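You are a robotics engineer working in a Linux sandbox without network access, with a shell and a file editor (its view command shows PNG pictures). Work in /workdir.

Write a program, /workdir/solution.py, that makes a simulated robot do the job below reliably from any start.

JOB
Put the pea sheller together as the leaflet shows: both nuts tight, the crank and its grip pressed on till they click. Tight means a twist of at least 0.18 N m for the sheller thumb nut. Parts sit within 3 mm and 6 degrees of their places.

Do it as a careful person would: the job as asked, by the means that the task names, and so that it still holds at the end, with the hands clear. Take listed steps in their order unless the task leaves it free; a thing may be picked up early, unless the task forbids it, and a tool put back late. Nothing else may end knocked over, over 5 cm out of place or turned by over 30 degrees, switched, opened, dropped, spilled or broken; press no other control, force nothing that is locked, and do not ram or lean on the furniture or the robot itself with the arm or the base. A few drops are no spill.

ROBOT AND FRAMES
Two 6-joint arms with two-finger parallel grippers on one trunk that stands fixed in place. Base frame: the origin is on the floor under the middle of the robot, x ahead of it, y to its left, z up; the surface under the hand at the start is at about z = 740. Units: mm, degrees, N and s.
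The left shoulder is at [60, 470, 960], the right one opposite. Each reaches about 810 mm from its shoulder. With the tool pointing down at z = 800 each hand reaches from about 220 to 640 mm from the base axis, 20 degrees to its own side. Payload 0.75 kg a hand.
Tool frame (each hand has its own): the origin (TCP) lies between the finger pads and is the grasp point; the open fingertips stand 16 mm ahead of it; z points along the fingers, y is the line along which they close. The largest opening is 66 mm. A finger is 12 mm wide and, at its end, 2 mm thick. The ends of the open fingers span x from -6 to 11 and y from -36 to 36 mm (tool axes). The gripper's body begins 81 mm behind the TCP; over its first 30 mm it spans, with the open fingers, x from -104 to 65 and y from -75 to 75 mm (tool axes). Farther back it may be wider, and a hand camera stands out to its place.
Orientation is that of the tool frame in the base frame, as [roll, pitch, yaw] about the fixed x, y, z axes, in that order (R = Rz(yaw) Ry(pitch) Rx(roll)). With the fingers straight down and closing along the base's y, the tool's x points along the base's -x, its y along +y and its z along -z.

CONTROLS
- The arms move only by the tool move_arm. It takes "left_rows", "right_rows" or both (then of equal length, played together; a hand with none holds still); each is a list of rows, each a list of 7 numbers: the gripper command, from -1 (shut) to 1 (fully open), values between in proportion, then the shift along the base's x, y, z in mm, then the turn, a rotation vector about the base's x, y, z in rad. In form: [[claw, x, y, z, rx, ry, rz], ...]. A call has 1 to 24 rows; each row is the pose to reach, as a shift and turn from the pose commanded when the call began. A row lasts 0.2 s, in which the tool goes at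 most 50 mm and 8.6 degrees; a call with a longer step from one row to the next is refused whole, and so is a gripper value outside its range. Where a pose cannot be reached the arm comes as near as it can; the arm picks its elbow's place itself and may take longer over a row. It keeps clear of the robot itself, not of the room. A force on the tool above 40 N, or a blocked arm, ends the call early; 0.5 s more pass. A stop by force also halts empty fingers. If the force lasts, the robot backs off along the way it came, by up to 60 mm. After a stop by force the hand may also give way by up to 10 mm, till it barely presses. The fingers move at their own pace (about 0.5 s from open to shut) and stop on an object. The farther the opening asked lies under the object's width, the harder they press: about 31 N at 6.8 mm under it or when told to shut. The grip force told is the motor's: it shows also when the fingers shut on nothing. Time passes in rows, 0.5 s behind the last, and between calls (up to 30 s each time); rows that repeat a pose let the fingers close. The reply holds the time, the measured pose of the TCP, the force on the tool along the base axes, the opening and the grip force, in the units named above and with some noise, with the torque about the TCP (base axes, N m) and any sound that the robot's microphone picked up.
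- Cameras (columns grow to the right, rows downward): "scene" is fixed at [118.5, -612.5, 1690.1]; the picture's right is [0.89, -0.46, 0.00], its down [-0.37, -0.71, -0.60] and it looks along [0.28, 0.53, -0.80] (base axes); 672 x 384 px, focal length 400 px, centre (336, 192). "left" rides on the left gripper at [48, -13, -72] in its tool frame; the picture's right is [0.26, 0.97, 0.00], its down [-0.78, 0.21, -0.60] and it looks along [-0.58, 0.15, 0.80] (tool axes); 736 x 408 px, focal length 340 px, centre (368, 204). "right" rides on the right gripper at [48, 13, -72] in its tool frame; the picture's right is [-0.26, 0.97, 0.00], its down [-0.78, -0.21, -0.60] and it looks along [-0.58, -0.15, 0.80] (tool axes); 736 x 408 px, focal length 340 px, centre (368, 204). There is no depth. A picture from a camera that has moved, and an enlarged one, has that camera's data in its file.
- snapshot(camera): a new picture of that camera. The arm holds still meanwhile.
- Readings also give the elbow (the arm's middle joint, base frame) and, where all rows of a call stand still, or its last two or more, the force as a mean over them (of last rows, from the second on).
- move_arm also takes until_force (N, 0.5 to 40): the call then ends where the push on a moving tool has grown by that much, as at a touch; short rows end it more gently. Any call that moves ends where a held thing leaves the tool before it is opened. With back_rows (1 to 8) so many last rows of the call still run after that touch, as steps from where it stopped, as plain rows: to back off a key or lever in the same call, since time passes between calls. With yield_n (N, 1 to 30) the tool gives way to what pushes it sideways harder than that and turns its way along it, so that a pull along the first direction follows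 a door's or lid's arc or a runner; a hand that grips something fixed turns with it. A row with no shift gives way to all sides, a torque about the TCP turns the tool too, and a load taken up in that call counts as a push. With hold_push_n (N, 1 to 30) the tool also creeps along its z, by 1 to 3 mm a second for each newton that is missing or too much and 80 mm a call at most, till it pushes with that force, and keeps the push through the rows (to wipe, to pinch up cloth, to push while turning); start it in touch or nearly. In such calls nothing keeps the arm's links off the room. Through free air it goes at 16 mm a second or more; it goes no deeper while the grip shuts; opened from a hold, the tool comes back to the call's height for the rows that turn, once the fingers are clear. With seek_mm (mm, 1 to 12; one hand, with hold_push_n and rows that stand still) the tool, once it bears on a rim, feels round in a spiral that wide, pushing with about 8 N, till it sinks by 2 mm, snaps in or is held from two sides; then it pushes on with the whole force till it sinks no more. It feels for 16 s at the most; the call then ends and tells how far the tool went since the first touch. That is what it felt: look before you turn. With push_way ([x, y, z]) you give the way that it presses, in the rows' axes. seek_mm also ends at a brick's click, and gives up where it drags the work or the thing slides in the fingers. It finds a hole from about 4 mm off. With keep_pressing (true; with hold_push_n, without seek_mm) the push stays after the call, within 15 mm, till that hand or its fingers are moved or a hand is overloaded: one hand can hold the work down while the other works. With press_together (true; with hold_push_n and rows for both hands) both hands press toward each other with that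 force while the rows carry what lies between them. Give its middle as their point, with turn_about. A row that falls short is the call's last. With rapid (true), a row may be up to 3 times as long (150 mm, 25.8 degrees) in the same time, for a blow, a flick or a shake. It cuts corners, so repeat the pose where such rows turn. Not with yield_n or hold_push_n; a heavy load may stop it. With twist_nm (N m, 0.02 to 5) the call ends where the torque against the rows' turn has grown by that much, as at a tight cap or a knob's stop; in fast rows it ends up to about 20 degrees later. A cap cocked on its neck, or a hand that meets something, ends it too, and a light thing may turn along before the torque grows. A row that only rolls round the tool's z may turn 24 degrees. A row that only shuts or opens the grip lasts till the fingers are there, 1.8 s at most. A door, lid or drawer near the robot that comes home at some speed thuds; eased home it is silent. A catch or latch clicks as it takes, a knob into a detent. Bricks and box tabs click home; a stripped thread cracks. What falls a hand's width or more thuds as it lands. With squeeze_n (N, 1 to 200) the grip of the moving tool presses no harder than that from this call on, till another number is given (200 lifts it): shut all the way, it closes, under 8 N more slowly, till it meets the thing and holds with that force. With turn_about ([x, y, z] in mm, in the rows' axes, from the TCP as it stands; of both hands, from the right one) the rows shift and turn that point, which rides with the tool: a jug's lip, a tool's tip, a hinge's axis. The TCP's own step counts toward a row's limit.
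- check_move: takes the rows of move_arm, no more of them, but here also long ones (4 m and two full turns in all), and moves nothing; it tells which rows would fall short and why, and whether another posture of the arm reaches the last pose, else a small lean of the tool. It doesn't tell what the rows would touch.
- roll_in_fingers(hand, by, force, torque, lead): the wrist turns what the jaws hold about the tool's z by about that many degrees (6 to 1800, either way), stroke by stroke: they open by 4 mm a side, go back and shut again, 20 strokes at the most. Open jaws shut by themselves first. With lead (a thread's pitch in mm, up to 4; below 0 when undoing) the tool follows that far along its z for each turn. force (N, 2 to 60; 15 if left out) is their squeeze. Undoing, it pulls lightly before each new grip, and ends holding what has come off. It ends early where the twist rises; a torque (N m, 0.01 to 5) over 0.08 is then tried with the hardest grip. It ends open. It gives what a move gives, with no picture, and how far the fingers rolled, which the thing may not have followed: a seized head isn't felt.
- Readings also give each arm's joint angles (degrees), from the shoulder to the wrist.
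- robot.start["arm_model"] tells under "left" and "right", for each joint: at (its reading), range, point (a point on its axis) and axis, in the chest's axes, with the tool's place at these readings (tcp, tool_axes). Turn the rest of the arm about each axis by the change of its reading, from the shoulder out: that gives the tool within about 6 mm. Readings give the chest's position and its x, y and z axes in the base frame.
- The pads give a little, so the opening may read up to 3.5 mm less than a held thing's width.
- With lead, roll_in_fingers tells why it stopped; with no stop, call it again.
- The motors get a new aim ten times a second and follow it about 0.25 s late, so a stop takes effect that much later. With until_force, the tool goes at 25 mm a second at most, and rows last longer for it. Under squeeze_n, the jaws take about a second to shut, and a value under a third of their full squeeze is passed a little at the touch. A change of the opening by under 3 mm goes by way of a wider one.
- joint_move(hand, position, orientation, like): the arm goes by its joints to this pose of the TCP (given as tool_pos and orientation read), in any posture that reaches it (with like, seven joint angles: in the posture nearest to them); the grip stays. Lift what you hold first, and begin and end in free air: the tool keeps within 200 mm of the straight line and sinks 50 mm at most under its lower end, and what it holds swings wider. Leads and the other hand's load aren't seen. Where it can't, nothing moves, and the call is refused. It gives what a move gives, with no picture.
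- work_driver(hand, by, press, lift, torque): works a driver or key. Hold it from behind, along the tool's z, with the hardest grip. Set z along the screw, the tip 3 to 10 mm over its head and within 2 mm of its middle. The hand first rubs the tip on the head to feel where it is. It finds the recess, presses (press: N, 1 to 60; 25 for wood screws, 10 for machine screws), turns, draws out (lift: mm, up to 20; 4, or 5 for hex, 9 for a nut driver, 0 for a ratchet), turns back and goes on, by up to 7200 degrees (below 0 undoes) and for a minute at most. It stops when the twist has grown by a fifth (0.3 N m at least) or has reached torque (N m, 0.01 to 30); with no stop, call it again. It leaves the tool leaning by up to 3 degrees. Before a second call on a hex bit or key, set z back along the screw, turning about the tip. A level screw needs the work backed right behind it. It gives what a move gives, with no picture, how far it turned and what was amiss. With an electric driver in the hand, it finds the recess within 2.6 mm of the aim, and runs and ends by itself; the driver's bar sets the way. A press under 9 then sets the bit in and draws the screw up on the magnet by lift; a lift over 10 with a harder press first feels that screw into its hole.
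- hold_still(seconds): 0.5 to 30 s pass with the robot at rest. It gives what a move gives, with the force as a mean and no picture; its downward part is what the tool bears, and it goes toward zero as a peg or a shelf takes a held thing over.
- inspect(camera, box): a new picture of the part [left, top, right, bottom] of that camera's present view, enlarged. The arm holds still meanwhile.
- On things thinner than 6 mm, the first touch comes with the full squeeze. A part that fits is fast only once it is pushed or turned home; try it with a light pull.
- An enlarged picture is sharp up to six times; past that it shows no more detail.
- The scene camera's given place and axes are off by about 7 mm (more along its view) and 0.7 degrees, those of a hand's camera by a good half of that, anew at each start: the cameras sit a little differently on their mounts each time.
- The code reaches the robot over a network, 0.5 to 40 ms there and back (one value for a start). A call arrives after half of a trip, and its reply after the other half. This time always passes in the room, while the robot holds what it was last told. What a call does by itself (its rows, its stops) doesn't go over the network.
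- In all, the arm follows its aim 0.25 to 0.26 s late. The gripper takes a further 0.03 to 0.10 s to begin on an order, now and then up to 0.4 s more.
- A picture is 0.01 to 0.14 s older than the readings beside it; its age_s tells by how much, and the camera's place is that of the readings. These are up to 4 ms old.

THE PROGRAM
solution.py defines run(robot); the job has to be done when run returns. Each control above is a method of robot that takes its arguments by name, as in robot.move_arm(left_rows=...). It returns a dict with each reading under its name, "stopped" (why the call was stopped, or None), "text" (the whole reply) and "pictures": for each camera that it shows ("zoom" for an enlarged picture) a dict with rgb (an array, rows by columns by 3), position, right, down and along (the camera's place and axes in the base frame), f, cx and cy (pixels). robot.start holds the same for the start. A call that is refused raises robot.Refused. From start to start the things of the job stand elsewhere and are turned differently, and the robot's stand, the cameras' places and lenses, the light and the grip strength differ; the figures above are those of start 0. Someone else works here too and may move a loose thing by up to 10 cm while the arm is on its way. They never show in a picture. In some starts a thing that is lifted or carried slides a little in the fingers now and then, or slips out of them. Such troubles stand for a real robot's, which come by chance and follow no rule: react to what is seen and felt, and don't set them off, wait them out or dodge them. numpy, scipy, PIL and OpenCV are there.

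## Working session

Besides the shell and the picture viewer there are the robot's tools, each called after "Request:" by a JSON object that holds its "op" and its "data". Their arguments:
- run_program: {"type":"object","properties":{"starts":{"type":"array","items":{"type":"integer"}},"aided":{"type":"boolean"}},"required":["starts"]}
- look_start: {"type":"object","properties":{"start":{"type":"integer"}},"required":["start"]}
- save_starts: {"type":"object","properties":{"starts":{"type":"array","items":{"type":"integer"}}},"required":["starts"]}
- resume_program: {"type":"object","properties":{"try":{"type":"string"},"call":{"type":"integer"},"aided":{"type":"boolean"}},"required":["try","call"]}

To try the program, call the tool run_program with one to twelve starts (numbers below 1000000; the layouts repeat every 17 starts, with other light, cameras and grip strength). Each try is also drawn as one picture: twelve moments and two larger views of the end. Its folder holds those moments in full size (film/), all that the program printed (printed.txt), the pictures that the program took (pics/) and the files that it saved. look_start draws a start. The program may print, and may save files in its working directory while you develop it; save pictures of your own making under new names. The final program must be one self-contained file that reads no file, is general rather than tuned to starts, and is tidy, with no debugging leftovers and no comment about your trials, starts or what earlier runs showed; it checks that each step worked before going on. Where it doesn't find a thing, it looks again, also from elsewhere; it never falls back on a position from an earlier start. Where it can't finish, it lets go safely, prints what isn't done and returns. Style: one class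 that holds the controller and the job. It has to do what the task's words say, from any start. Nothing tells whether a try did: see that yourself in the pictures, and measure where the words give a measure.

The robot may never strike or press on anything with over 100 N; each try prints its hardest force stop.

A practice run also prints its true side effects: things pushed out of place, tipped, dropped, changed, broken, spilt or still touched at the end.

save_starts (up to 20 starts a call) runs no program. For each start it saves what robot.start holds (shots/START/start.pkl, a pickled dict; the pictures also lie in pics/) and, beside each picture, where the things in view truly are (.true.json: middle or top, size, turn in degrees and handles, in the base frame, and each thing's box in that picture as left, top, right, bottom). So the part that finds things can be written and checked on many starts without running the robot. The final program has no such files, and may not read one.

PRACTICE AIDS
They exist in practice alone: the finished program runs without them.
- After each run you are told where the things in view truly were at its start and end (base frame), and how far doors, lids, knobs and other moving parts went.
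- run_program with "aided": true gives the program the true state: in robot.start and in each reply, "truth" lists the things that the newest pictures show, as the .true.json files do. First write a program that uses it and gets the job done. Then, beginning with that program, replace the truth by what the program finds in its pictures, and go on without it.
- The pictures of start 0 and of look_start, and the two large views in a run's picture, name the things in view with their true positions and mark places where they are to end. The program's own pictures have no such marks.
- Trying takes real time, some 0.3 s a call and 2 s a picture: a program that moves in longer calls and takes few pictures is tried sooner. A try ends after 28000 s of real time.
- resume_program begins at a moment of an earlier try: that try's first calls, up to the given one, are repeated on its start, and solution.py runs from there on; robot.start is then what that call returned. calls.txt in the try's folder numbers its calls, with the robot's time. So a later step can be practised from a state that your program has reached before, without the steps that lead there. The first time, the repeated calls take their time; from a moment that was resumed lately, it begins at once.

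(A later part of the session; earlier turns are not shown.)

```bash
cd /workdir && cat src/e_arm.py src/f_plan.py
```

```text
# ---------------------------------------------------------------- the controller and the job

STANDOFF = 40.0
TWIST, STROKE, NUT_OPENING = 0.25, 310.0, 40.0
Plan = collections.namedtuple("Plan", "arm grasp tool spot")


class Setback(Exception):
    """A step did not go as planned."""


class PeaSheller:
    """Moves the arms, keeps track of the things on the table, and does the job."""

    def __init__(self, robot):
        self.robot = robot
        self.arms = [Arm(name, robot.start) for name in ("left", "right")]
        self.frame = None
        self.things, self.haunts, self.mishaps = [], [], []
        self.top = np.array([(240, -650), (790, 750)])
        self.furniture = {"stand": (Shape(box((-300, 190), (-600, 600), (600, 850)), 100), pose()),
                          "wall": (Shape(box((-300, 1100), (0, 300), (600, 1600)), 100), pose((0, 570, 0))),
                          "unknown": (Shape(box((175, 1100), (-800, 800), (700, 800))
                                            + box((660, 1100), (-400, 600), (800, 1080)), 100), pose())}
        each_arm = np.r_[1, 0.5, 0.8, 2, 2, 3, np.radians([0.4, 0.4, 0.4]), 3, 3, 5, 2, 2, 1.5]
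        self.doubt = np.diag(np.r_[each_arm, each_arm, 0.001, 0.001, 0, 0, 0, 1] ** 2)
        self.steps = leaflet_steps()
        self.reply = robot.start

    # ------------------------------------------------------------ moving

    def call(self, control, **arguments):
        self.reply = getattr(self.robot, control)(**arguments)
        for arm in self.arms:
            arm.read(self.reply)
        return self.reply

    def follow(self, arm, path, pace=1.0, free=True, **options):
        """Runs along joint positions; free tells that the hand is in free air all the way."""
        path, first = np.atleast_2d(path), arm.joints
        aims, ways = arm.aims(path)
        self.play({arm: aims}, pace, **options)
        if free:
            moved = arm.joints - first
            arm.learn_sag(np.where(np.abs(path - first).max(0) > 2, ways, np.sign(moved) * (np.abs(moved) > JERKINESS)))

    def play(self, paths, pace=1.0, **options):
        """Sends paths of joint aims, one for each arm named, as rows of even length."""
        paths = {arm: np.vstack([arm.aim, aims]) for arm, aims in paths.items()}
        efforts = []
        for arm, aims in paths.items():
            tools = arm.forward(aims)
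            cosines = (np.einsum("nij,nij->n", tools[1:, :3, :3], tools[:-1, :3, :3]) - 1) / 2
            efforts += [np.linalg.norm(np.diff(tools[:, :3, 3], axis=0), axis=1) / 45,
                        np.degrees(np.arccos(np.clip(cosines, -1, 1))) / 7.8, np.abs(np.diff(aims, axis=0)).max(1) / 9]
        done = np.r_[0, np.cumsum(np.max(efforts, axis=0) + 1e-9)]
        marks = np.linspace(0, done[-1], 1 + int(np.ceil(done[-1] / pace)))[1:]
        for chunk in np.array_split(marks, int(np.ceil(len(marks) / 24))):
            rows = {}
            for arm, aims in paths.items():
                steps = np.array([np.interp(chunk, done, column) for column in aims.T]).T
                origin, arm.aim = arm.forward(arm.aim), steps[-1]
                rows[arm.name + "_rows"] = [[arm.claw, *(tool[:3, 3] - origin[:3, 3]), *rotvec(tool[:3, :3] @ origin[:3, :3].T)]
                                            for tool in arm.forward(steps)]
            if self.call("move_arm", **rows, **options)["stopped"] or "out of reach" in self.reply["text"]:
                for arm in paths:
                    arm.aim = arm.told_joints.copy()
                raise Setback("the arm was stopped: %s" % (self.reply["stopped"] or "out of reach"))

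    def relax(self, *arms):
        """Takes all push off the hands, so that they stay put when they let go."""
        self.play({arm: arm.told_joints + arm.lead(arm.told_joints, 0) for arm in arms}, 0.3)

    @staticmethod
    def between(start, end, step=8.0):
        """Poses on the straight way from one pose to another."""
        shift, twist = end[:3, 3] - start[:3, 3], rotvec(end[:3, :3] @ start[:3, :3].T)
        count = 1 + int(max(np.linalg.norm(shift) / step, np.degrees(np.linalg.norm(twist)) / 2.5))
        return [pose(start[:3, 3] + s * shift, rot(s * twist) @ start[:3, :3]) for s in np.linspace(0, 1, count + 1)[1:]]

    @staticmethod
    def sweep(*corners):
        """Joint positions on the way through the given ones."""
        return np.vstack([np.linspace(a, b, 2 + int(np.abs(b - a).max() / 2))[1:] for a, b in zip(corners, corners[1:])])

    def straight(self, arm, tool, pace=1.0, free=True, **options):
        tools = self.between(arm.tool, tool)
        path = arm.trace(tools, arm.joints)
        if len(path) < max(len(tools) - 1, 1):
            raise Setback("the arm can't follow a straight way")
        self.follow(arm, path, pace, free, **options)

    def roll(self, arm, degrees, step=23.0, sink=0.0, **options):
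        """Turns the hand about its own axis while it sinks along it; tells whether something stopped it."""
        command = arm.forward(arm.aim)
        motion = np.r_[sink * command[:3, 2], np.radians(degrees) * command[:3, 2]]
        rows = [[arm.claw, *(share * motion)] for share in np.linspace(0, 1, 1 + int(np.ceil(abs(degrees) / step)))[1:]]
        stopped = self.call("move_arm", **{arm.name + "_rows": rows}, **options)["stopped"]
        arm.aim = arm.told_joints.copy() if stopped else arm.inverse(command @ pose((0, 0, sink), turn(Z, degrees)))
        return bool(stopped)

    def fingers(self, arm, width, **options):
        claw = float(np.clip(2 * width / OPENING - 1, -1, 1))
        if claw != arm.claw:
            arm.claw = claw
            self.call("move_arm", **{arm.name + "_rows": [[claw, 0, 0, 0, 0, 0, 0]]}, **options)

    # ------------------------------------------------------------ looking

    def look(self, arm, point=None, field=None):
        """A picture from a hand; with point and field, enlarged to show that many mm round the point."""
        if point is None:
            picture = self.robot.snapshot(camera=arm.name)["pictures"][arm.name]
        else:
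            whole = View(self.robot.start["pictures"][arm.name], arm.tool @ arm.mount)
            half = whole.size / 2 * np.clip(field * whole.scale(point) / whole.size[1], 1 / 6, 1)
            middle = np.clip(whole.project(point), half, whole.size - half)
            corners = [int(round(v)) for v in (*(middle - half), *(middle + half))]
            picture = self.robot.inspect(camera=arm.name, box=corners)["pictures"]["zoom"]
        return self.view(arm, picture)

    def view(self, arm, picture):
        arm.match(shifted(arm.told_camera(picture), -arm.told_bias) @ inv(arm.told_mount))
        view = View(picture, arm.tool @ arm.mount, arm.wood)
        view.fingers = [(finger_shape(round(arm.width, 1)), arm.tool)]
        return view

    def learn(self, sensitivity, noise, belief, fit):
        """Kalman update of joint offsets, camera mounts and the frame's pose from one fit."""
        expected = sensitivity @ self.doubt @ sensitivity.T + noise
        gain = self.doubt @ sensitivity.T @ np.linalg.inv(expected)
        change = gain @ offset(belief, fit.pose)
        self.doubt -= gain @ (expected - np.linalg.inv(fit.information + np.linalg.inv(expected))) @ gain.T
        self.doubt = (self.doubt + self.doubt.T) / 2
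        for arm in self.arms:
            joints, mount, shoulder = np.split(change[arm.errors], (6, 12))
            arm.offsets, arm.mount, arm.shoulder = arm.offsets + joints, nudge(arm.mount, mount), arm.shoulder + shoulder
        if self.frame is not None:
            self.frame = nudge(self.frame, change[30:])

    def calibrate_mount(self, arm, view):
        """Finds where the camera really sits on the hand, from the fingers in its picture."""
        shape, tool = view.fingers[0]
        sensitivity = np.zeros((6, 36))
        sensitivity[:, arm.errors][:, 6:12] = -adjoint(arm.mount)
        noise = spread(0.2, 0.25)
        covariance = sensitivity @ self.doubt @ sensitivity.T + noise
        guesses = [view.slide(shape, shifted(tool, depth * view.camera[:3, 2]), 10, fingers=False)[0]
                   for depth in range(-15, 16, 3)]
        fits = [view.fit(shape, guess, covariance, prior=tool, reach=3, rounds=12, fingers=False) for guess in guesses]
        best = max(fits, key=lambda fit: fit.score)
        if best.score > 0.3:
            self.learn(sensitivity, noise, tool, best)
        return best

    def sight_frame(self, arm, view, others=(), guess=None):
        """Fits the frame in a picture and learns from it; gives its pose as seen, or None if it isn't there."""
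        from_camera = -adjoint(inv(self.frame) @ view.camera)
        sensitivity = np.zeros((6, 36))
        sensitivity[:, arm.errors] = from_camera @ np.c_[adjoint(inv(arm.mount)) @ arm.jacobian(arm.joints), np.eye(6),
                                                         np.r_[np.zeros((3, 3)), view.camera[:3, :3].T]]
        sensitivity[:, 30:] = np.eye(6)
        noise = from_camera @ spread(0.1, 0.3) @ from_camera.T
        covariance = sensitivity @ self.doubt @ sensitivity.T + noise
        reach = 3 * np.sqrt(np.trace(covariance[3:, 3:])) if guess is None else 0
        if guess is None:
            guess = self.frame if reach < 3 else view.slide(FRAME.shape, self.frame, reach, others)[0]
        fit = view.fit(FRAME.shape, guess, covariance, others, self.frame, *((2.5, 9) if reach < 8 else (9, 18)))
        if fit.score < (0.32 if len(others) > 3 else 0.4):
            return None
        self.learn(sensitivity, noise, self.frame, fit)
        return arm.tool @ arm.mount @ inv(view.camera) @ fit.pose

    def check_frame(self, arm):
        """The frame's pose as a hand's camera sees it from where it is."""
        self.doubt_frame(0.2, 0.5)
        view, others = self.look(arm), self.bodies([FRAME])
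        seen = self.sight_frame(arm, view, others + ([] if arm.load is None else [(arm.load.shape, arm.tool @ arm.hold)]))
        if seen is None:
            raise Setback("the frame isn't where it was")
        return seen

    def doubt_frame(self, degrees, mm):
        """The frame may have slid on the table."""
        self.doubt[32:35, 32:35] += np.diag([np.radians(degrees), mm, mm]) ** 2

    def viewpoint(self, arm, point, direction, distance, roll, pixel=(368, 130)):
        """The tool pose from which the camera sees a point along a direction, at that pixel."""
        ray = unit(np.r_[(np.array(pixel) - (368, 204)) / 340, 1])
        level = turn(Z, roll) @ np.diag([-1., 1, -1]) @ arm.mount[:3, :3]
        return pose(point - unit(direction) * distance, swing(level @ ray, direction) @ level) @ inv(arm.mount)

    def settle(self, arm, tool, spot=(0, 0, 10), way=Z, across=0.6, along=1.5, degrees=1.0, tries=6):
        """Corrects in free air till a spot of the hand is where that tool pose puts it.

        Each try moves only those joints that gain more than their jerks are likely to cost."""
        lengthwise = np.outer(way, way)
        weights = np.zeros((6, 6))
        weights[:3, :3] = np.degrees(1) / degrees * np.eye(3)
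        weights[3:, 3:] = (lengthwise / along + (np.eye(3) - lengthwise) / across) @ tool[:3, :3]
        weights = weights @ adjoint(pose(-np.asarray(spot, float)))
        for attempt in range(tries + 1):
            gap = weights @ offset(arm.tool, tool)
            miss = max(np.linalg.norm(gap[:3]), np.linalg.norm(gap[3:]))
            if miss < 1 + 0.05 * attempt or attempt == tries:
                return miss < 2.6
            effect, best = weights @ arm.jacobian(arm.joints), (np.inf, None)
            for chosen in list(itertools.product((0, 1), repeat=6))[1:]:
                some = effect * chosen
                step = np.linalg.solve(some.T @ some + 0.05 * np.eye(6), some.T @ gap)
                cost = np.sum((some @ step - gap) ** 2) + 0.5 * np.sum((some * JERKINESS) ** 2)
                best = min(best, (cost, step), key=lambda pair: pair[0])
            self.follow(arm, arm.joints + best[1], 0.3)

    # ------------------------------------------------------------ keeping clear

    @property
    def table(self):
        return 740.0 if self.frame is None else self.frame[2, 3]

    def bodies(self, without=()):
        """Shape and pose of everything that stands in the way."""
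        carried = [arm.load for arm in self.arms]
        known = [(thing.shape, thing.pose if thing.seat is None else self.frame @ thing.seat.place)
                 for thing in self.things if thing not in without and thing not in carried]
        return known + ([] if self.frame is None or FRAME in without else [(FRAME.shape, self.frame)])

    def screens(self, thing):
        """What may hide a part."""
        return self.bodies([thing]) + [body for name, body in self.furniture.items() if name.endswith("rim")]

    @staticmethod
    def in_sight(eye, point, screens):
        return not any(shape.hides(apply(inv(place), eye), apply(inv(place), [point]), 2)[0] for shape, place in screens)

    @staticmethod
    def arm_balls(arm, joints, width):
        """Centres and radii of balls that cover an arm in each of several postures."""
        chain = arm.chain(joints)
        balls = hand_balls(round(width, 1))
        tool, elbow, wrist = chain[-1], chain[1][:, None, :3, 3], chain[3][:, None, :3, 3]
        centres = balls[:, :3] @ np.swapaxes(tool[:, :3, :3], 1, 2) + tool[:, None, :3, 3]
        forearm = elbow + np.linspace(0, 0.85, 6)[:, None] * (wrist - elbow)
        return np.concatenate([centres, forearm], 1), np.r_[balls[:, 3], np.full(6, 45)]

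    @staticmethod
    def room(centres, radii, bodies, enough=30.0):
        """The least distance from each set of balls to the bodies."""
        least = np.full(len(centres), float(enough))
        centres = centres.astype(np.float32)
        lows, highs = (centres - radii[:, None]).min(1), (centres + radii[:, None]).max(1)
        for shape, place in bodies:
            corners = apply(place, shape.corners)
            near = np.flatnonzero(((lows < corners.max(0) + enough) & (highs > corners.min(0) - enough)).all(1))
            local = (centres[near] - np.float32(place[:3, 3])) @ np.float32(place[:3, :3])
            outside = np.maximum(np.abs(local - np.float32(shape.centre)) - np.float32(shape.high - shape.centre), 0)
            outside = np.sqrt(np.einsum("nki,nki->nk", outside, outside))
            rows, columns = np.nonzero(outside - radii < least[near, None])
            for part in np.array_split(np.arange(len(rows)), 1 + len(rows) // 5000) if len(rows) else ():
                r, c = rows[part], columns[part]
                depth = np.maximum(shape.distance(local[r, c]), np.where(outside[r, c] > 0, outside[r, c], -np.inf))
                np.minimum.at(least, near[r], depth - radii[c])
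        return least

    def clearance(self, arm, joints, width=None, without=(), alone=False, enough=30.0):
        """How far an arm stays from everything in each posture; alone leaves out its load and the other arm."""
        joints = np.atleast_2d(joints)
        centres, radii = self.arm_balls(arm, joints, arm.width if width is None else width)
        if arm.load is not None and not alone:
            points = apply(arm.hold, arm.load.shape.points[::1 + len(arm.load.shape.points) // 200])
            tools = arm.forward(joints)
            centres = np.concatenate([centres, points @ np.swapaxes(tools[:, :3, :3], 1, 2) + tools[:, None, :3, 3]], 1)
            radii = np.r_[radii, np.zeros(len(points))]
        least = self.room(centres, radii, self.bodies(without) + list(self.furniture.values()), enough)
        least = np.minimum(least, (centres[..., 2] - radii).min(1) - self.table)
        other = self.other(arm)
        return least if alone else np.minimum(least, self.apart(centres, radii, other, other.joints[None], other.width) - 15)

    def apart(self, centres, radii, arm, joints, width):
        """The least distance from each set of balls to an arm in one posture, or in one for each set."""
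        theirs, their_radii = self.arm_balls(arm, joints, width)
        ours, some = ((r > 3) | (np.arange(len(r)) % 12 == 0) for r in (radii, their_radii))
        gaps = np.linalg.norm(centres[:, ours, None] - theirs[:, None, some], axis=3)
        return (gaps - radii[ours, None] - their_radii[some]).min((1, 2))

    def other(self, arm):
        return self.arms[arm is self.arms[0]]

    def raised(self, arm, joints, height):
        """The posture with the tool lifted to a height, drawn in toward the shoulder where need be."""
        tool = arm.forward(joints)
        if tool[2, 3] >= height:
            return joints
        inward = unit((arm.shoulder - tool[:3, 3]) * (1, 1, 0))
        for back in range(0, 200, 20):
            lifted = arm.inverse(shifted(tool, Z * (height - tool[2, 3]) + back * inward))
            if arm.slack(lifted) > -2 and np.abs(lifted - joints).max() < 80:
                return lifted
        return joints - (0, (height - tool[2, 3]) / 8, 0, 0, 0, 0)

    def route(self, arm, goal, wanted=18.0):
        """Joint positions on a clear way to a posture, lifting the hand as far as that needs."""
        start, best = arm.joints, (-np.inf, None)
        ends = self.clearance(arm, [start, goal])
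        ways = [[start, self.raised(arm, start, self.table + h), self.raised(arm, goal, self.table + h), goal]
                for h in (0, 70, 120, 170, 220, 280, 350)]
        random = np.random.default_rng(0)
        for k in range(40):
            corners = ways[k] if k < len(ways) else list(ways[random.integers(2, len(ways))])
            if k >= len(ways):
                middle = (corners[1] + corners[2]) / 2 + random.normal(size=6) * (15, 15, 15, 20, 20, 20) - (0, 10, 0, 0, 0, 0)
                corners.insert(2, np.clip(middle, LOWEST + 5, HIGHEST - 5))
            path = self.sweep(*corners)
            tips = arm.forward(path)[:, :3, 3]
            needed = np.min([np.full(len(path), wanted),
                             *(end - 1.5 + 0.12 * np.linalg.norm(tips - tip, axis=1)
                               for end, tip in zip(ends, tips[[0, -1]]))], axis=0)
            spare = (self.clearance(arm, path, enough=wanted + 1) - needed).min()
            if spare >= 0:
                return path
            best = max(best, (spare, path), key=lambda pair: pair[0])
        if best[0] < -wanted / 2:
            raise Setback("no clear way for the arm")
        return best[1]

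    def travel(self, arm, goal, pace=1.0):
        self.follow(arm, self.route(arm, goal), pace)

    def park(self, arm):
        """Takes an arm out of the way, over its own side of the table."""
        tool = pose((300, 430 * arm.side, self.table + 290), np.diag([-1., 1, -1]))
        if np.linalg.norm(arm.tool[:3, 3] - tool[:3, 3]) > 40:
            self.travel(arm, arm.inverse(tool))

    def lookout(self, arm, point, distance, slant=25.0, azimuth=None, screens=()):
        """A reachable, clear posture in which the camera sees a point from about that distance."""
        rays = [turn(Z, a) @ turn(Y, -s) @ -Z for s in (10, 25, 40, 55) for a in range(0, 360, 30)]
        options = [(ray, roll) for ray in rays for roll in range(0, 360, 30)]
        tools = np.array([self.viewpoint(arm, point, ray, distance, roll) for ray, roll in options])
        joints = arm.inverse(tools)
        costs = np.abs(joints - arm.joints) @ (0.3, 0.3, 0.2, 0.2, 0.2, 0.15) + 20 * (joints[:, 4] < 20)
        for k, (ray, _) in enumerate(options):
            wish = abs(angle(ray, -Z) - slant) if azimuth is None else angle(ray, turn(Z, azimuth) @ turn(Y, -slant) @ -Z)
            costs[k] += 3 * wish
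        order = [k for k in np.argsort(costs) if arm.slack(joints[k]) > 3]
        for k in order[:200]:
            eye = apply(tools[k], arm.mount[:3, 3])
            if self.in_sight(eye, point, screens) and self.clearance(arm, joints[k])[0] > 25:
                return joints[k]
        return None
```

```bash
cd /workdir && cat src/g_find.py src/h_grasp.py
```

```text
    # ------------------------------------------------------------ telling how a part lies

    def ground(self, points, inset=0.0):
        """The height of the table, or of a board on it, under points."""
        boards = [place for name, (_, place) in self.furniture.items() if name.endswith("board")]
        return self.table + 9 * sum((np.abs(points - place[:3, 3])[..., :2] + inset < (160, 135)).all(-1) for place in boards)

    def guesses(self, kind, view, point, evidence, reach, leaning):
        """The poses near a point whose outlines suit the evidence best, lying flat or leaning."""
        small = kind.shape.radius < 45
        ups = kind.leanings(55 if small else 16, 18 if small else 15) if leaning and not kind.vague else kind.ups
        places = [pose(point - r @ kind.shape.centre, r) for r in kind.attitudes(ups, 15 if small else 10)]
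        result = []
        for score, place in view.match(kind.shape, places, evidence, reach) if places else ():
            centre = apply(place, kind.shape.centre)
            height = centre[2] - apply(place, kind.shape.corners)[:, 2].min()
            result.append((score, shifted(place, view.on_level(view.project(centre), self.table + 5 + height) - centre)))
        return result

    def judge(self, kind, view, place, evidence, others, reach=None):
        """Fits a pose to one picture; a pose that sinks into the ground counts for less."""
        loose = spread(8, 5 + 0.05 * kind.shape.radius)
        if kind.vague:
            upward = unit(place[2, :3] * (Z if abs(place[2, 2]) > 0.7 else X + Y))
            place = place @ pose(kind.shape.centre, swing(upward, place[2, :3])) @ pose(-kind.shape.centre)
            loose[:3, :3] *= np.outer(upward, upward) + 0.005 * np.eye(3)
        fit = view.fit(kind.shape, place, loose, others, reach=reach or 1.5 + 0.06 * kind.shape.radius, rounds=12)
        outline = max(view.match(kind.shape, [fit.pose], evidence, 0, 40)[0][0], 0)
        corners = apply(fit.pose, kind.shape.corners)
        tolerance = 2 + (0.01 + kind.shape.size_doubt) * (view.eye[2] - self.table)
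        outline /= 1 + max((self.ground(corners, 8) - corners[:, 2]).max() / tolerance - 1, 0) ** 2
        depth = np.r_[0, 0, 0, 0.02 * apply(inv(fit.pose), view.eye)]
        covariance = np.linalg.inv(np.linalg.inv(loose) + fit.information) + spread(0.3, 0.2) + np.outer(depth, depth)
        return Thing(kind, fit.pose, covariance, view, np.sqrt(fit.score * outline), (fit.score - 0.3) * fit.length * outline ** 2)

    def recognise(self, kinds, view, point, others=(), reach=None):
        """Ways in which a part of those kinds could lie near a point, the likeliest first."""
        evidence = {kind: view.evidence(kind.paints, others) for kind in kinds}
        found = []
        for leaning in (False, True)[:2 - all(kind.vague for kind in kinds)]:
            guesses = {kind: self.guesses(kind, view, point, evidence[kind], reach or 0.6 * kind.shape.radius, leaning)
                       for kind in kinds}
            least = max([0.4] + [0.82 * guessed[0][0] for guessed in guesses.values() if guessed])
            found += [self.judge(kind, view, place, evidence[kind], others)
                      for kind in kinds for score, place in guesses[kind][:12] if score > least]
            if not found:
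                return []
            best = max(found, key=lambda thing: thing.merit)
            kinds = [best.kind]
            if best.kind.shape.radius > 45 and best.merit > 0.7:
                break
        return sorted((thing for thing in found if thing.kind is best.kind), key=lambda thing: -thing.support)

    def examine(self, thing, view):
        """Looks for a part where it should lie, and weighs what is found against its last picture."""
        kind, others = thing.kind, self.bodies([thing])
        others += [body for body in self.screens(thing)[len(others):] if not view.unhidden(thing.corners, [body], False).all()]
        evidence, earlier = view.evidence(kind.paints, others), thing.view
        start = view.match(kind.shape, [thing.pose], evidence, 10, 40)[0][1]
        found = [self.judge(kind, view, start, evidence, others), *self.recognise([kind], view, thing.centre, others)[:4]]
        found = [new for new in found if new.merit > 0.5]
        if earlier is not None and found:
            evidence = earlier.evidence(kind.paints, others)
            for new in found:
                rays = unit([new.centre - view.eye, earlier.eye - thing.centre]).T
                along = np.linalg.solve(rays.T @ rays + 0.01 * np.eye(2), rays.T @ (thing.centre - new.centre))[0]
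                old = self.judge(kind, earlier, shifted(new.pose, np.clip(along, -15, 15) * rays[:, 0]), evidence, others)
                if old.merit > 0.5 and np.linalg.norm(old.centre - new.centre) < 20:
                    new.absorb(old.pose, old.covariance + spread(0.5, 1.2))
                    new.support, new.sightings = new.support + old.support, 2
        if found:
            vars(thing).update(vars(max(found, key=lambda new: new.support)))
            self.rest(thing)
        return bool(found)

    def rest(self, thing):
        """Uses the knowledge that a loose part lies on the table or on a board."""
        if "leaflet" not in self.furniture:
            return
        lowest = thing.corners[thing.corners[:, 2].argmin()]
        tilt = min(angle(thing.pose[:3, :3] @ twin[:3, :3] @ up, Z) for twin in thing.kind.twins for up in thing.kind.ups)
        level = min(self.ground(thing.centre), self.ground(lowest) if tilt > 2.5 else np.inf)
        gap = level - lowest[2] + 2 * (thing.kind in (GREEN_ROLLER, CREAM_ROLLER))
        upward = np.r_[0, 0, 0, thing.pose[2, :3]]
        variance = upward @ thing.covariance @ upward + 0.7 ** 2
        if gap ** 2 < 9 * variance:
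            gain = thing.covariance @ upward / variance
            thing.pose, thing.covariance = nudge(thing.pose, gain * gap), thing.covariance - variance * np.outer(gain, gain)

    def close_up(self, arm, thing):
        return self.look(arm, thing.centre, 1.6 * thing.shape.radius + 45)

    # ------------------------------------------------------------ surveying the table

    def missing(self):
        kinds = [thing.kind for thing in self.things]
        return [kind for kind in dict.fromkeys(KIT) if kinds.count(kind) < KIT.count(kind)]

    def scan(self, arm, view):
        """Looks closely at each patch of paint that no known thing explains, and at things seen only once."""
        for thing in [thing for thing in self.things if thing.sightings < 2 and thing.seat is None]:
            if (view.shows(thing.corners, self.bodies([thing])).mean() > 0.9 and view.scale(thing.centre) > 0.6
                    and (thing.view is None or angle(thing.view.eye - thing.centre, view.eye - thing.centre) > 15)
                    and not self.examine(thing, self.close_up(arm, thing))):
                self.things.remove(thing)
        known = len(self.things)
        for paint, point, extent in view.blobs(self.bodies(), self.table + 14):
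            kinds = [kind for kind in dict.fromkeys(KIT) if kind.paints[0] == paint and 0.7 < extent / kind.shape.radius < 3.2]
            if (kinds and view.scale(point) > 0.55 and (point[:2] > self.top[0] - 10).all() and (point[:2] < self.top[1]).all()
                    and view.unhidden(point[None] - 12 * unit(point - view.eye) - 14 * Z, self.bodies()[known:])[0]
                    and not any(thing.shape.distance(apply(inv(thing.pose), [point]))[0] < 8 for thing in self.things)):
                found = self.recognise(kinds, self.look(arm, point, 1.3 * extent + 50), point, self.bodies())
                if found and found[0].merit > 0.55:
                    self.things.append(found[0])
                    self.rest(found[0])

    def spot_frame(self, view):
        """The pose of the frame as one picture has it, searched for with no knowledge of it; or None."""
        evidence, fits = view.evidence(FRAME.paints, ()), [Fit(None)]
        for paint, point, extent in view.blobs((), self.table + 70, 0.2):
            for depth in (0.9, 0.95, 1, 1.05, 1.1) if paint == "blue" and extent > 120 else ():
                centre = view.eye + depth * (point - view.eye)
                places = [pose(centre - r @ FRAME.shape.centre, r) for r in FRAME.attitudes([Z], 5)]
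                for _, place in view.match(FRAME.shape, places, evidence, 70, 30)[:3]:
                    fits.append(view.fit(FRAME.shape, place, spread(5, 30), reach=12, rounds=21))
        best = max(fits, key=lambda fit: fit.score)
        if best.score < 0.36:
            return None
        return best.pose @ FRAME.twins[int(self.frame is not None and best.pose[:3, 0] @ self.frame[:3, 0] < 0)]

    def find_frame(self, arm):
        """Finds the frame where it was last seen or else afresh, trying several viewpoints."""
        last = [] if self.frame is None else [self.frame[:2, 3]]
        for x, y in last + [(470, 70), (420, 180), (420, -40), (560, 70), (350, 70)]:
            posture = self.lookout(arm, np.array([x, y, self.table]), 380, 25, -40 * arm.side)
            if posture is not None:
                self.travel(arm, posture)
                view, others = self.look(arm), self.bodies([FRAME])
                if last:
                    self.doubt_frame(1, 3)
                    if self.sight_frame(arm, view, others) is not None:
                        return
                seen = self.spot_frame(view)
                if seen is not None:
                    self.frame = pose((*seen[:2, 3], self.table), turn(Z, heading(seen[:3, 0])))
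                    self.doubt_frame(5, 30)
                    if self.sight_frame(arm, view, self.bodies([FRAME]), seen) is not None:
                        return
        raise Setback("the frame wasn't found")

    def study_frame(self, arm):
        """Calibrates an arm on the frame from several sides; tells how much better the studs fit than turned about."""
        shape, sightings, agreement = Shape(studs(), 1.0), 0, 0.0
        for azimuth, slant in ((-40, 30), (-100, 35), (30, 30), (170, 15), (-70, 20), (0, 20), (-140, 25), (-30, 45)):
            posture = self.lookout(arm, apply(self.frame, (0, 0, 60)), 290, slant, azimuth * arm.side)
            if posture is None or sightings == 4:
                continue
            self.travel(arm, posture)
            view = self.look(arm)
            if self.sight_frame(arm, view, guess=self.spot_frame(view) if sightings == 0 else None) is not None:
                sightings += 1
                if sightings > 2:
                    view = self.look(arm, apply(self.frame, (0, 0, 150)), 130)
                    scores = [view.fit(shape, self.frame @ twin, spread(0.3, 1)).score for twin in FRAME.twins]
                    agreement += scores[0] - scores[1]
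        if sightings < 3:
            raise Setback("the %s camera didn't see the frame well" % arm.name)
        return agreement

    def sweep_table(self, arm, cells, seen, times, azimuth=None, searching=False):
        """Looks over the cells on an arm's side till each has been seen that often; gives the pictures."""
        near = np.linalg.norm(cells[:, None] - cells, axis=2)
        ours = (cells[:, 1] - 40) * arm.side > 0
        views = []
        while True:
            gain = (near < 140) @ (np.maximum(times - seen, 0) ** 2 * ours) * (seen < times) * ours
            if gain.max() < (2 if searching else 5) or searching and not self.missing():
                return views
            target = gain.argmax()
            seen[near[target] < 45] += 1
            posture = self.lookout(arm, cells[target], 370, 20 if azimuth is None else 30, azimuth)
            if posture is not None:
                self.travel(arm, posture)
                views.append(self.look(arm))
                self.scan(arm, views[-1])
                if searching:
                    self.weed()
                seen += views[-1].shows(cells + 15 * Z, self.bodies()[-1:], 25) & (np.linalg.norm(cells - views[-1].eye, axis=1) < 560)

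    def cells(self):
        """Points all over the table, but for those under the frame and the leaflet."""
        xs, ys = (np.arange(low + 15, high, 35) for low, high in self.top.T)
        cells = np.array([(x, y, self.table) for x in xs for y in ys])
        for shape, place in [(FRAME.shape, self.frame), *([self.furniture["leaflet"]] if "leaflet" in self.furniture else [])]:
            cells = cells[shape.distance(apply(inv(place), cells + Z)) > 0]
        return cells

    def mosaic(self, views, xs, ys, height):
        """The colours on a level, put together from several pictures; NaN where none shows them."""
        points = np.stack([*np.meshgrid(xs, ys, indexing="ij"), np.full((len(xs), len(ys)), height)], -1)
        total = np.zeros(points.shape)
        for view in views:
            free = ~view.covered([(FRAME.shape, self.frame)], 3)
            layers = np.dstack([chroma(view.rgb) - view.wood, np.ones_like(free)]).astype(np.float32) * free[..., None]
            nearness = (300 / np.linalg.norm(points - view.eye, axis=2)) ** 8
            total += cv2.remap(layers, view.project(points).astype(np.float32), None, cv2.INTER_NEAREST) * nearness[..., None]
        return np.where(total[..., 2:] > 1e-5, total[..., :2] / (total[..., 2:] + 1e-12), np.nan)

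    @staticmethod
    def lay(values, length, width, yaw=0.0):
        """For each 2 mm cell, how much higher the values are inside than outside the near edge and
        the sides of a rectangle whose near edge is centred there."""
        half = int(max(length, width / 2) / 2) + 25
        grid = 2.0 * np.stack(np.mgrid[-half:half + 1, -half:half + 1], -1) @ turn(Z, yaw)[:2, :2]
        depth = np.minimum(grid[..., 0], width / 2 - np.abs(grid[..., 1]))
        template = np.clip(depth, -1, 1) * (np.abs(depth) < 16) * (grid[..., 0] < length)
        known = np.isfinite(values).astype(np.float32)
        inside, outside = (np.maximum(sign * template, 0).astype(np.float32) for sign in (1, -1))
        means = [cv2.filter2D(np.nan_to_num(values).astype(np.float32), -1, band, borderType=cv2.BORDER_CONSTANT)
                 / (cv2.filter2D(known, -1, band, borderType=cv2.BORDER_CONSTANT) + 0.1 * band.sum()) for band in (inside, outside)]
        return means[0] - means[1]

    @staticmethod
    def step(places, profile, low, high):
        """Where between low and high a profile rises most."""
        rise = np.convolve(profile, np.repeat([1.0, -1.0], 6), "same")
        return places[np.where((places > low) & (places < high), np.nan_to_num(rise), -9).argmax()] - 1

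    def map_furniture(self, views):
        """Finds the two boards, the table's edges and the leaflet; a wall runs along the left edge."""
        xs, ys = np.arange(150, 860, 2.0), np.arange(-850, 950, 2.0)
        u, v = self.mosaic(views, xs, ys, self.table + 9).transpose(2, 0, 1)
        pale = self.lay(np.where((np.abs(u) < 0.13) & (np.abs(v) < 0.13), -u, np.nan), 300, 270)
        sides = [np.where(np.outer((xs > 260) & (xs < 420), np.abs(ys - self.frame[1, 3] - 300 * arm.side) < 160), pale, -1)
                 for arm in self.arms]
        row = sum(side.max(1) for side in sides).argmax()
        boards = [np.array([xs[row] + 160, ys[side[row].argmax()], self.table]) for side in sides]
        for arm, board in zip(self.arms, boards):
            self.furniture[arm.name + " board"], self.furniture[arm.name + " rim"] = (BOARD, pose(board)), (BOARD_RIM, pose(board))
        middle = np.mean(boards, axis=0)
        u, v = self.mosaic(views, xs, ys, self.table).transpose(2, 0, 1)
        redness = np.ma.masked_invalid(np.clip(u, -0.2, 0.1))
        rows = redness[:, np.abs(ys - middle[1]) < 550].mean(1).filled(np.nan)
        columns = redness[np.abs(xs - middle[0]) < 160].mean(0).filled(np.nan)
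        near = self.step(xs, rows, middle[0] - 280, middle[0] - 175)
        right = self.step(ys, columns, boards[1][1] - 520, boards[1][1] - 200)
        left = self.step(ys, -columns, boards[0][1] + 200, boards[0][1] + 520)
        self.top = np.array([(near, right), (middle[0] + 300, left)])
        self.furniture["wall"] = (self.furniture["wall"][0], pose((0, left, 0)))
        allowed = np.outer(xs > middle[0] + 120, np.abs(ys - middle[1]) < 250)
        scores = {yaw: self.lay(-np.clip(v, -0.25, 0), 40, 422, yaw) * allowed for yaw in np.arange(-20, 21, 1.0)}
        yaw = max(scores, key=lambda yaw: scores[yaw].max())
        row, column = np.unravel_index(scores[yaw].argmax(), u.shape)
        self.furniture["leaflet"] = (LEAFLET, pose((xs[row], ys[column], self.table), turn(Z, yaw)))
        self.furniture["unknown"] = (Shape(box((middle[0] + 280, 1100), (-800, 800), (700, 810)), 100), pose())

    def weed(self):
        """Forgets what can't be a part: things off the table or in the leaflet, and the worst of too many."""
        shape, place = self.furniture["leaflet"]
        kept = []
        for thing in sorted(self.things, key=lambda thing: (thing.seat is None, -thing.merit - 0.2 * thing.sightings)):
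            if (thing.seat is not None or (thing.centre[:2] > self.top[0]).all() and (thing.centre[:2] < self.top[1]).all()
                    and shape.distance(apply(inv(place), [thing.centre]))[0] > 0
                    and [other.kind for other in kept].count(thing.kind) < KIT.count(thing.kind)):
                kept.append(thing)
        self.things = kept

    def search(self):
        """Looks where parts got lost and then over the table, from a new side each round, till none is missing."""
        haunts, self.haunts = self.haunts, []
        for azimuth, point in itertools.product((None, 60, -60), haunts):
            arm = self.arms[int(point[1] < 40)]
            if self.missing() or any(thing.sightings < 2 and np.linalg.norm(thing.centre - point) < 150
                                     for thing in self.things if thing.seat is None):
                self.park(self.other(arm))
                posture = self.lookout(arm, point, 340, 20 if azimuth is None else 30, azimuth)
                if posture is not None:
                    self.travel(arm, posture)
                    self.scan(arm, self.look(arm))
                    self.weed()
        cells = self.cells()
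        for azimuth in (None, 60, -60, 150):
            seen = np.zeros(len(cells))
            for arm in self.arms:
                if self.missing():
                    self.park(self.other(arm))
                    self.sweep_table(arm, cells, seen, 1, azimuth, searching=True)

    def survey(self):
        """Calibrates both arms and finds the frame, the furniture and the parts."""
        left, right = self.arms
        for arm in self.arms:
            self.calibrate_mount(arm, self.view(arm, self.robot.start["pictures"][arm.name]))
        self.park(right)
        self.find_frame(left)
        agreement = self.study_frame(left)
        self.park(left)
        if agreement + self.study_frame(right) < 0:
            about = np.eye(36)
            about[30:, 30:] = adjoint(FRAME.twins[1])
            self.frame, self.doubt = self.frame @ FRAME.twins[1], about @ self.doubt @ about.T
        cells = self.cells()
        middling = np.abs(cells[:, 1] - self.frame[1, 3])
        seen = 1.0 * (cells[:, 0] > 650) * (1 + (middling < 150)) + (middling > 520) + (cells[:, 0] < 280)
        views = self.sweep_table(right, cells, seen, 2)
        self.park(right)
        views += self.sweep_table(left, cells, seen, 2)
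        self.map_furniture(views)
        self.weed()
        for thing in self.things:
            self.rest(thing)
            if thing.kind in (GREEN_ROLLER, CREAM_ROLLER):
                self.furniture[thing.kind.name + " cradles"] = (CRADLES, pose(thing.pose[:3, 3], turn(Z, heading(thing.pose[:3, 2]) + 90)))
        self.search()

    # ------------------------------------------------------------ choosing grasps

    @staticmethod
    def strain(arm, tools):
        """How awkward each tool pose is for an arm (infinite if it won't do), and the joint angles."""
        joints = np.full(tools.shape[:-2] + (6,), np.nan)
        downward = tools[..., 2, 2] < -0.3
        joints[downward] = arm.inverse(tools[downward])
        slack = arm.slack(joints)
        tilt = np.degrees(np.arccos(np.clip(-tools[..., 2, 2], -1, 1)))
        costs = (tilt / 35) ** 2 + np.maximum(18 - slack, 0) / 6 + np.maximum(np.abs(joints[..., 3]) - 80, 0) / 25
        return np.where(slack > 1, costs, np.inf), joints

    def rate(self, arm, thing, tools, width, exit, gap, tightest=0.0):
        """The cost of pinching a part with each tool pose, coming and going both empty and with the part."""
        costs, joints = self.strain(arm, tools)
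        least = np.full(len(tools), 6.0)
        opened = min(width + 2 * gap, OPENING)
        for back, share, opening in ((0, 0, opened), (15, 0, opened), (STANDOFF, 0, opened), (0, 0.4, width), (0, 1, width)):
            live = np.flatnonzero(np.isfinite(costs))
            more, moved = self.strain(arm, pose(share * exit) @ tools[live] @ pose((0, 0, -back)))
            costs[live] = np.where(np.abs(moved - joints[live]).max(1) < 45, np.maximum(costs[live], more), np.inf)
            moved, live = moved[np.isfinite(costs[live])], live[np.isfinite(costs[live])]
            least[live] = np.minimum(least[live], self.clearance(arm, moved, opening, [thing], alone=True, enough=6))
            costs[least < tightest] = np.inf
        return costs + (6 - least) ** 3 / 30

    def options(self, arm, thing, place, exit=30 * Z, gap=4.0, allowed=True):
        """For each of a part's grasps, the least cost of using it at a place, and the tool pose for that."""
        grasps = thing.kind.grasps
        tools = place @ thing.kind.twins @ np.array([grasp.tool for grasp in grasps])[:, None]
        widths, costs = np.array([grasp.width for grasp in grasps]), np.full(tools.shape[:2], np.inf)
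        for width in np.unique(widths):
            rows = (widths == width) & allowed
            costs[rows] = self.rate(arm, thing, tools[rows].reshape(-1, 4, 4), width, exit, gap).reshape(-1, tools.shape[1])
        turning = np.einsum("ij,cnij->cn", arm.tool[:3, :3], tools[..., :3, :3])
        costs += 0.15 * (3 - turning)
        for tool in [tool for hand, tool in self.mishaps if hand is arm]:
            costs += 2.5 * ((np.abs(tools - tool)[..., :3, :] / (0.2, 0.2, 0.2, 15)).max((2, 3)) < 1)
        return costs.min(1), tools[np.arange(len(tools)), costs.argmin(1)]

    def exit(self, seat):
        """The shift that takes a part from its seat to where it is lined up."""
        return -self.frame[:3, :3] @ seat.way * seat.lift

    def seat_costs(self, thing, seat):
        """For each arm, the cost of setting a part in its seat with each grasp."""
        ways = np.array([grasp.tool[:3, 2] for grasp in thing.kind.grasps])
        allowed = ways[:, 2] < (-0.45 if thing.kind in (CRANK, GRIP) else 2)
        return {arm: self.options(arm, thing, self.frame @ seat.place, self.exit(seat), 2.5, allowed)[0] for arm in self.arms}

    def spots(self, thing, up, keep_out=()):
        """Some poses in which a part could be put down on level ground, clear of everything; most near the frame."""
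        shape, middle = thing.shape, np.mean([self.furniture[arm.name + " board"][1][:3, 3] for arm in self.arms], axis=0)
        random = np.random.default_rng(round(self.reply["t"]))
        rotations = random.choice(thing.kind.attitudes([up], 15), 3000)
        centres = np.c_[random.uniform(self.top[0, 0] + 35, middle[0] + 125, 3000),
                        middle[1] + 430 * random.uniform(-1, 1, 3000) * random.uniform(0.3, 1, 3000), np.zeros(3000)]
        points = (shape.points[::1 + len(shape.points) // 60] - shape.centre) @ np.swapaxes(rotations, 1, 2) + centres[:, None]
        levels = self.ground(np.concatenate([points + (x, y, 0) for x in (-7, 7) for y in (-7, 7)], 1))
        lift = np.outer(levels[:, 0] - ((shape.corners - shape.centre) @ up).min(), Z)
        around = self.bodies([thing]) + [body for name, body in self.furniture.items() if "board" not in name]
        free = ((np.ptp(levels, axis=1) == 0) & (points[..., 0].min(1) > self.top[0, 0] + 20)
                & (self.room(points + lift[:, None], np.zeros(points.shape[1]), around + list(keep_out), 16) >= 16))
        return np.array([pose(centre - rotation @ shape.centre, rotation)
                         for centre, rotation in zip((centres + lift)[free], rotations[free])][:2000 // max(len(thing.kind.twins), 4)])

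    def rough_costs(self, arm, kind, places, costs):
        """For each place, the least of costs plus strain over the grasps, with no regard to clearance."""
        tools = np.array([grasp.tool for grasp in kind.grasps])
        upright = (places[0] @ kind.twins @ tools[:, None])[..., 2, 2].min(1) < -0.6
        least = np.full(len(places), np.inf)
        for k in [k for k in np.argsort(costs) if upright[k] and np.isfinite(costs[k])][:50]:
            least = np.minimum(least, costs[k] + self.strain(arm, places[:, None] @ kind.twins @ tools[k])[0].min(1))
        return least

    def plan(self, thing, goal=None, keep_out=(), patience=4.0):
        """The next move of a part: arm, grasp, tool pose to take it, and a spot to put it down, if any.

        Goal holds the costs at the seat.  The part is put down on the way only if that saves more than patience."""
        thing.square()
        kind, goal, plans = thing.kind, goal or {}, []
        base = np.array([grasp.cost for grasp in kind.grasps])
        picks = {arm: self.options(arm, thing, thing.pose) for arm in self.arms}
        righting = np.array([(kind.twins @ grasp.tool)[:, :3, 2] @ kind.ups[0] for grasp in kind.grasps]).min(1) < -0.7

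        def offer(arm, costs, spot=None):
            totals = base + picks[arm][0] + costs
            plans.append((totals.min(), Plan(arm, kind.grasps[totals.argmin()], picks[arm][1][totals.argmin()], spot)))

        for arm in goal:
            offer(arm, goal[arm])
        for up in kind.ups:
            if any(cost < patience + (4 if up is kind.ups[0] else 16) for cost, _ in plans):
                break
            places = self.spots(thing, up, keep_out)
            handy = np.min([self.rough_costs(arm, kind, places, np.where(righting, base, np.inf))
                            for arm in self.arms if not goal or np.isfinite(goal[arm]).any()] + [np.full(len(places), 15)], axis=0)
            onward = 14 + handy + np.linalg.norm(places[:, :3, 3] - (self.frame if goal else thing.pose)[:3, 3], axis=1) / 60
            finish = np.min([onward] + [self.rough_costs(arm, kind, places, base + goal[arm]) for arm in goal], axis=0)
            for arm in self.arms:
                totals = self.rough_costs(arm, kind, places, base + picks[arm][0]) + finish + onward / 10
                for k in [k for k in np.argsort(totals)[:8] if np.isfinite(totals[k])]:
                    rest = min([onward[k]] + [(base + costs + self.options(other, thing, places[k], allowed=np.isfinite(costs))[0]).min()
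                                              for other, costs in goal.items()])
                    offer(arm, patience + rest + self.options(arm, thing, places[k], allowed=np.isfinite(picks[arm][0]))[0], places[k])
        cost, best = min(plans, key=lambda pair: pair[0], default=(np.inf, None))
        if not np.isfinite(cost):
            self.lose(thing, thing.centre)
            raise Setback("no grasp reaches the " + thing.kind.name)
        return best
```

```bash
cd /workdir && cat src/i_handle.py; 
```

```text
    # ------------------------------------------------------------ taking a part and putting it down

    def overlook(self, arm, thing, tool):
        """Takes the camera, turned as in that tool pose if it can be, to where it sees the whole part."""
        camera, screens = tool @ arm.mount, self.screens(thing)
        distance = 110 + 1.8 * thing.shape.radius
        for more in (0, 40, 80):
            eye = thing.centre - camera[:3, :3] @ unit((0, -0.23, 1)) * (distance + more)
            joints = arm.inverse(pose(eye, camera[:3, :3]) @ inv(arm.mount))
            if (arm.slack(joints) > 1 and self.clearance(arm, joints)[0] > 12
                    and (thing.seat is not None or self.in_sight(eye, thing.centre, screens))):
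                break
        else:
            joints = self.lookout(arm, thing.centre, distance + 70, screens=screens if thing.seat is None else ())
        if joints is None:
            raise Setback("the %s can't be looked at" % thing.kind.name)
        self.travel(arm, joints)

    def lose(self, thing, point):
        """Forgets where a part lies, but notes where to look for it first."""
        self.things.remove(thing)
        self.haunts.append(np.r_[point[:2], self.table])

    def prepare(self, thing, **wishes):
        """Plans a part's next move, and plans it again on a close look with the hand that is to take it."""
        plan = self.plan(thing, **wishes)
        for _ in range(3):
            arm, before = plan.arm, thing.centre
            self.park(self.other(arm))
            self.fingers(arm, OPENING)
            self.overlook(arm, thing, plan.tool)
            if not self.examine(thing, self.close_up(arm, thing)):
                self.lose(thing, before)
                raise Setback("the %s isn't where it was" % thing.kind.name)
            plan = self.plan(thing, **wishes)
            if plan.arm is arm and np.linalg.norm(thing.centre - before) < 15:
                return plan
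        self.park(self.other(plan.arm))
        return plan

    def reach_in(self, arm, tool):
        """Takes the open fingers the last way to a tool pose; tells whether they got there."""
        self.straight(arm, tool @ pose((0, 0, -22)), 0.3)
        self.settle(arm, tool @ pose((0, 0, -22)), way=tool[:3, 2], across=1.2, along=3, degrees=2)
        self.straight(arm, tool, 0.15, free=False)
        return (np.linalg.norm((arm.tool - tool)[:3, 3]) < 7.5
                and self.settle(arm, tool, across=1.5, along=1.2, degrees=2.5, tries=5))

    def back_off(self, arm):
        """Draws the hand back along the fingers, as far as the arm allows."""
        path = arm.trace(self.between(arm.tool, arm.tool @ pose((0, 0, -STANDOFF)), 4), arm.joints)
        if len(path):
            self.follow(arm, path, 0.25, free=False)

    def pick(self, thing, plan):
        arm, tool, width = plan.arm, plan.tool, plan.grasp.width
        joints = arm.inverse(tool)
        gap = next((gap for gap in (7, 5.5) if self.clearance(arm, joints, width + 2 * gap, [thing], True)[0] > 3), 4)
        self.fingers(arm, width + 2 * gap)
        self.travel(arm, arm.inverse(tool @ pose((0, 0, -STANDOFF))))
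        hold = inv(tool) @ thing.pose
        view = self.close_up(arm, thing)
        fit = view.fit(thing.shape, thing.pose, thing.covariance + spread(0.5, 0.8), self.screens(thing))
        if fit.length > 40 and fit.score < 0.3:
            raise Setback("the %s has moved" % thing.kind.name)
        if fit.score > 0.45:
            ray = thing.centre - view.eye
            thing.pose = shifted(fit.pose, 0.5 * ray * (thing.centre - apply(fit.pose, thing.shape.centre))[2] / ray[2])
        tool = thing.pose @ inv(hold)
        if not self.reach_in(arm, tool):
            self.back_off(arm)
            raise Setback("the fingers met something on the way to the " + thing.kind.name)
        arm.hold = inv(nudge(np.eye(4), offset(tool, arm.tool) * (0, 1, 0, 1, 0, 1))) @ hold
        self.fingers(arm, 0)
        if abs(arm.width + 0.8 - width) > min(3.5, 0.6 * width):
            self.fingers(arm, width + 2 * gap)
            self.back_off(arm)
            raise Setback("the fingers didn't close on the %s as they should" % thing.kind.name)
        arm.load, arm.pinched = thing, arm.width
        self.straight(arm, shifted(tool, 30 * Z), 0.25, free=False)

    def gauge(self, arm):
        """Measures how the part sits in the fingers, in which it may have slid or turned."""
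        thing, pad = arm.load, pose((3.5, 0, 10))
        self.check_load(arm)
        thing.pose = arm.tool @ arm.hold
        view = self.close_up(arm, thing)
        tool = view.fingers[0][1]
        about, firm = adjoint(inv(arm.hold) @ pad), 0.25 if thing.kind.vague else 1
        snug, slid = (about @ spread(firm * np.array(degrees), mm) @ about.T
                      for degrees, mm in (((1.2, 3, 1.5), (1.2, 0.4, 1.2)), ((1.5, 8, 2), (3, 0.4, 3))))
        best = first = view.fit(thing.shape, tool @ arm.hold, snug, rounds=12)
        for enough, turns in ((0.75, (0, -12, 12)), (0.45, (-25, 25, -40, 40, -55, 55))):
            for x, z, degrees in itertools.product((0, -4, 4), (0, -4, 4, 8), turns) if best.score < enough else ():
                fit = view.fit(thing.shape, tool @ pad @ pose((x, 0, z), turn(Y, firm * degrees)) @ inv(pad) @ arm.hold, slid)
                if fit.score > max(best.score, first.score + 0.1) and fit.length > 0.5 * first.length:
                    best = fit
        if best.score < 0.3:
            raise Setback("the %s isn't seen in the fingers as it should be" % thing.kind.name)
        arm.hold = inv(tool) @ best.pose
        return best

    def check_load(self, arm):
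        """Notices by the opening that the part has slipped out."""
        if arm.width < max(0.4 * arm.pinched, arm.pinched - 12):
            thing, arm.load = arm.load, None
            self.lose(thing, arm.tool[:3, 3])
            raise Setback("the %s has left the fingers" % thing.kind.name)

    def bring(self, arm, place, exit, gap):
        """Carries the load to where it is lined up with a place; gives the twin that it is to take there."""
        thing = arm.load
        costs = self.rate(arm, thing, place @ thing.kind.twins @ inv(arm.hold), arm.width, exit, gap, -1.5)
        if not np.isfinite(costs).any():
            raise Setback("as it is held, the %s can't be set down there" % thing.kind.name)
        twin = thing.kind.twins[costs.argmin()]
        self.travel(arm, arm.inverse(shifted(place @ twin @ inv(arm.hold), exit)), 0.8)
        self.check_load(arm)
        return twin

    def push(self, arm, tool, way, most):
        """Moves to a tool pose and, where the hand falls short, aims up to most mm beyond; gives what is lacking."""
        self.straight(arm, tool, 0.12, free=False)
        beyond = 0.0
        while (short := (tool - arm.tool)[:3, 3] @ way) > 1 and beyond < most:
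            beyond = min(beyond + max(short, 2), most)
            self.follow(arm, arm.inverse(shifted(tool, beyond * way)), 0.12, free=False)
        return short

    def release(self, arm, gap):
        thing = arm.load
        self.check_load(arm)
        self.relax(arm)
        thing.pose, thing.covariance, thing.view = arm.tool @ arm.hold, spread(3, 2), None
        arm.load = None
        self.fingers(arm, arm.width + 1 + 2 * gap)
        self.back_off(arm)

    def put_down(self, arm, place):
        self.gauge(arm)
        twin = self.bring(arm, place, 30 * Z, 4)
        self.gauge(arm)
        tool = place @ twin @ inv(arm.hold)
        self.straight(arm, shifted(tool, 8 * Z), 0.3)
        self.settle(arm, shifted(tool, 8 * Z), across=2.5, along=2, degrees=2, tries=3)
        if self.push(arm, shifted(tool, -1.0 * Z), -Z, 2) > 6:
            self.straight(arm, shifted(tool, 30 * Z), 0.25, free=False)
            raise Setback("something lies where the %s was to go" % arm.load.kind.name)
        self.release(arm, 4)

    def set_aside(self, arm):
        """Puts the load down wherever that is easiest; if it can't be measured in the hand, by feel."""
        thing = arm.load
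        for up in thing.kind.ups:
            try:
                self.gauge(arm)
                places = self.spots(thing, up)
                costs = self.strain(arm, places[:, None] @ thing.kind.twins @ inv(arm.hold))[0].min(1)
                costs += np.linalg.norm(places[:, :3, 3] - arm.tool[:3, 3], axis=1) / 150
                for place in places[np.argsort(costs)[:12]]:
                    if np.isfinite(self.rate(arm, thing, place @ thing.kind.twins @ inv(arm.hold), arm.width, 30 * Z, 4)).any():
                        return self.put_down(arm, place)
            except Setback:
                if arm.load is None:
                    return
        cells = self.cells()
        cells = cells[(cells[:, 0] > self.top[0, 0] + 60) & (np.abs(cells[:, 1] - self.frame[1, 3]) < 450)]
        tools = np.array([pose(cell + Z * (thing.shape.radius + 50), np.diag([-1., 1, -1])) for cell in cells])
        space = self.room(cells[:, None] + 15 * Z, np.zeros(1), self.bodies() + [self.furniture[arm.name + " rim"]], 100)
        tool = tools[np.argmin(self.strain(arm, tools)[0] - space / 5)]
        self.travel(arm, arm.inverse(tool))
        for height in np.arange(tool[2, 3], self.ground(tool[:3, 3]) + 15, -6):
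            if self.push(arm, shifted(tool, (height - tool[2, 3]) * Z), -Z, 2) > 3.5:
                break
        self.release(arm, 8)
        self.lose(thing, tool[:3, 3])

    # ------------------------------------------------------------ setting a part in its seat

    def feed(self, arm, tool, way, stages):
        """Moves the load to so many mm before a tool pose, stage by stage, circling lightly wherever it bears."""
        around = swing(Z, way)
        for left in stages:
            goal = shifted(tool, -way * left)
            short, last = self.push(arm, goal, way, 2), left == stages[-1] != stages[0]
            for radius in (2,) if last else (2, 3, 4):
                if short > 2.8:
                    circle = [shifted(goal, way + around @ turn(Z, a) @ X * radius) for a in range(0, 361, 30)]
                    self.follow(arm, arm.inverse(np.array(circle + [goal])), 0.15, free=False)
                    short = (goal - arm.tool)[:3, 3] @ way
            self.check_load(arm)
            if short > (5.5 if last else 2.8):
                return False
        return True

    def insert(self, arm, seat, stages):
        """Lines the load up with its seat, as one camera sees both, and feeds it in; gives the tool pose that seats it."""
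        self.gauge(arm)
        twin = self.bring(arm, self.frame @ seat.place, self.exit(seat), 2.5)
        for attempt in range(5):
            seen = self.check_frame(arm)
            if seat.kind is GRIP:
                self.sight_crank(arm, seen)
            self.gauge(arm)
            tool, way = seen @ seat.place @ twin @ inv(arm.hold), seen[:3, :3] @ seat.way
            above = shifted(tool, -way * (seat.mouth + 5))
            self.straight(arm, above, 0.25)
            self.settle(arm, above, apply(arm.hold @ inv(twin), (0, 0, 0)), way, degrees=np.clip(35 / arm.load.shape.radius, 0.5, 1.2))
            if self.feed(arm, tool, way, stages):
                return tool
            self.straight(arm, shifted(tool, self.exit(seat)), 0.2, free=False)
        raise Setback("the %s won't go into its seat" % seat.kind.name)

    def misfit(self, arm, seat):
        """How the part is seen to sit: the share of its edges that agree, and how far off it is in mm and degrees."""
        thing = seat.thing
        thing.pose = self.frame @ seat.place
        self.overlook(arm, thing, arm.tool)
        seen = self.check_frame(arm)
        if seat.kind in (CRANK, GRIP):
            self.sight_crank(arm, seen)
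        place = seen @ seat.place
        view = self.close_up(arm, thing)
        fit = view.fit(thing.shape, place, spread(3, 1.5), self.bodies([thing]), reach=3, rounds=12)
        error = offset(place, fit.pose)
        return fit.score, np.linalg.norm(error[3:]), np.degrees(np.linalg.norm(error[:3]))
```

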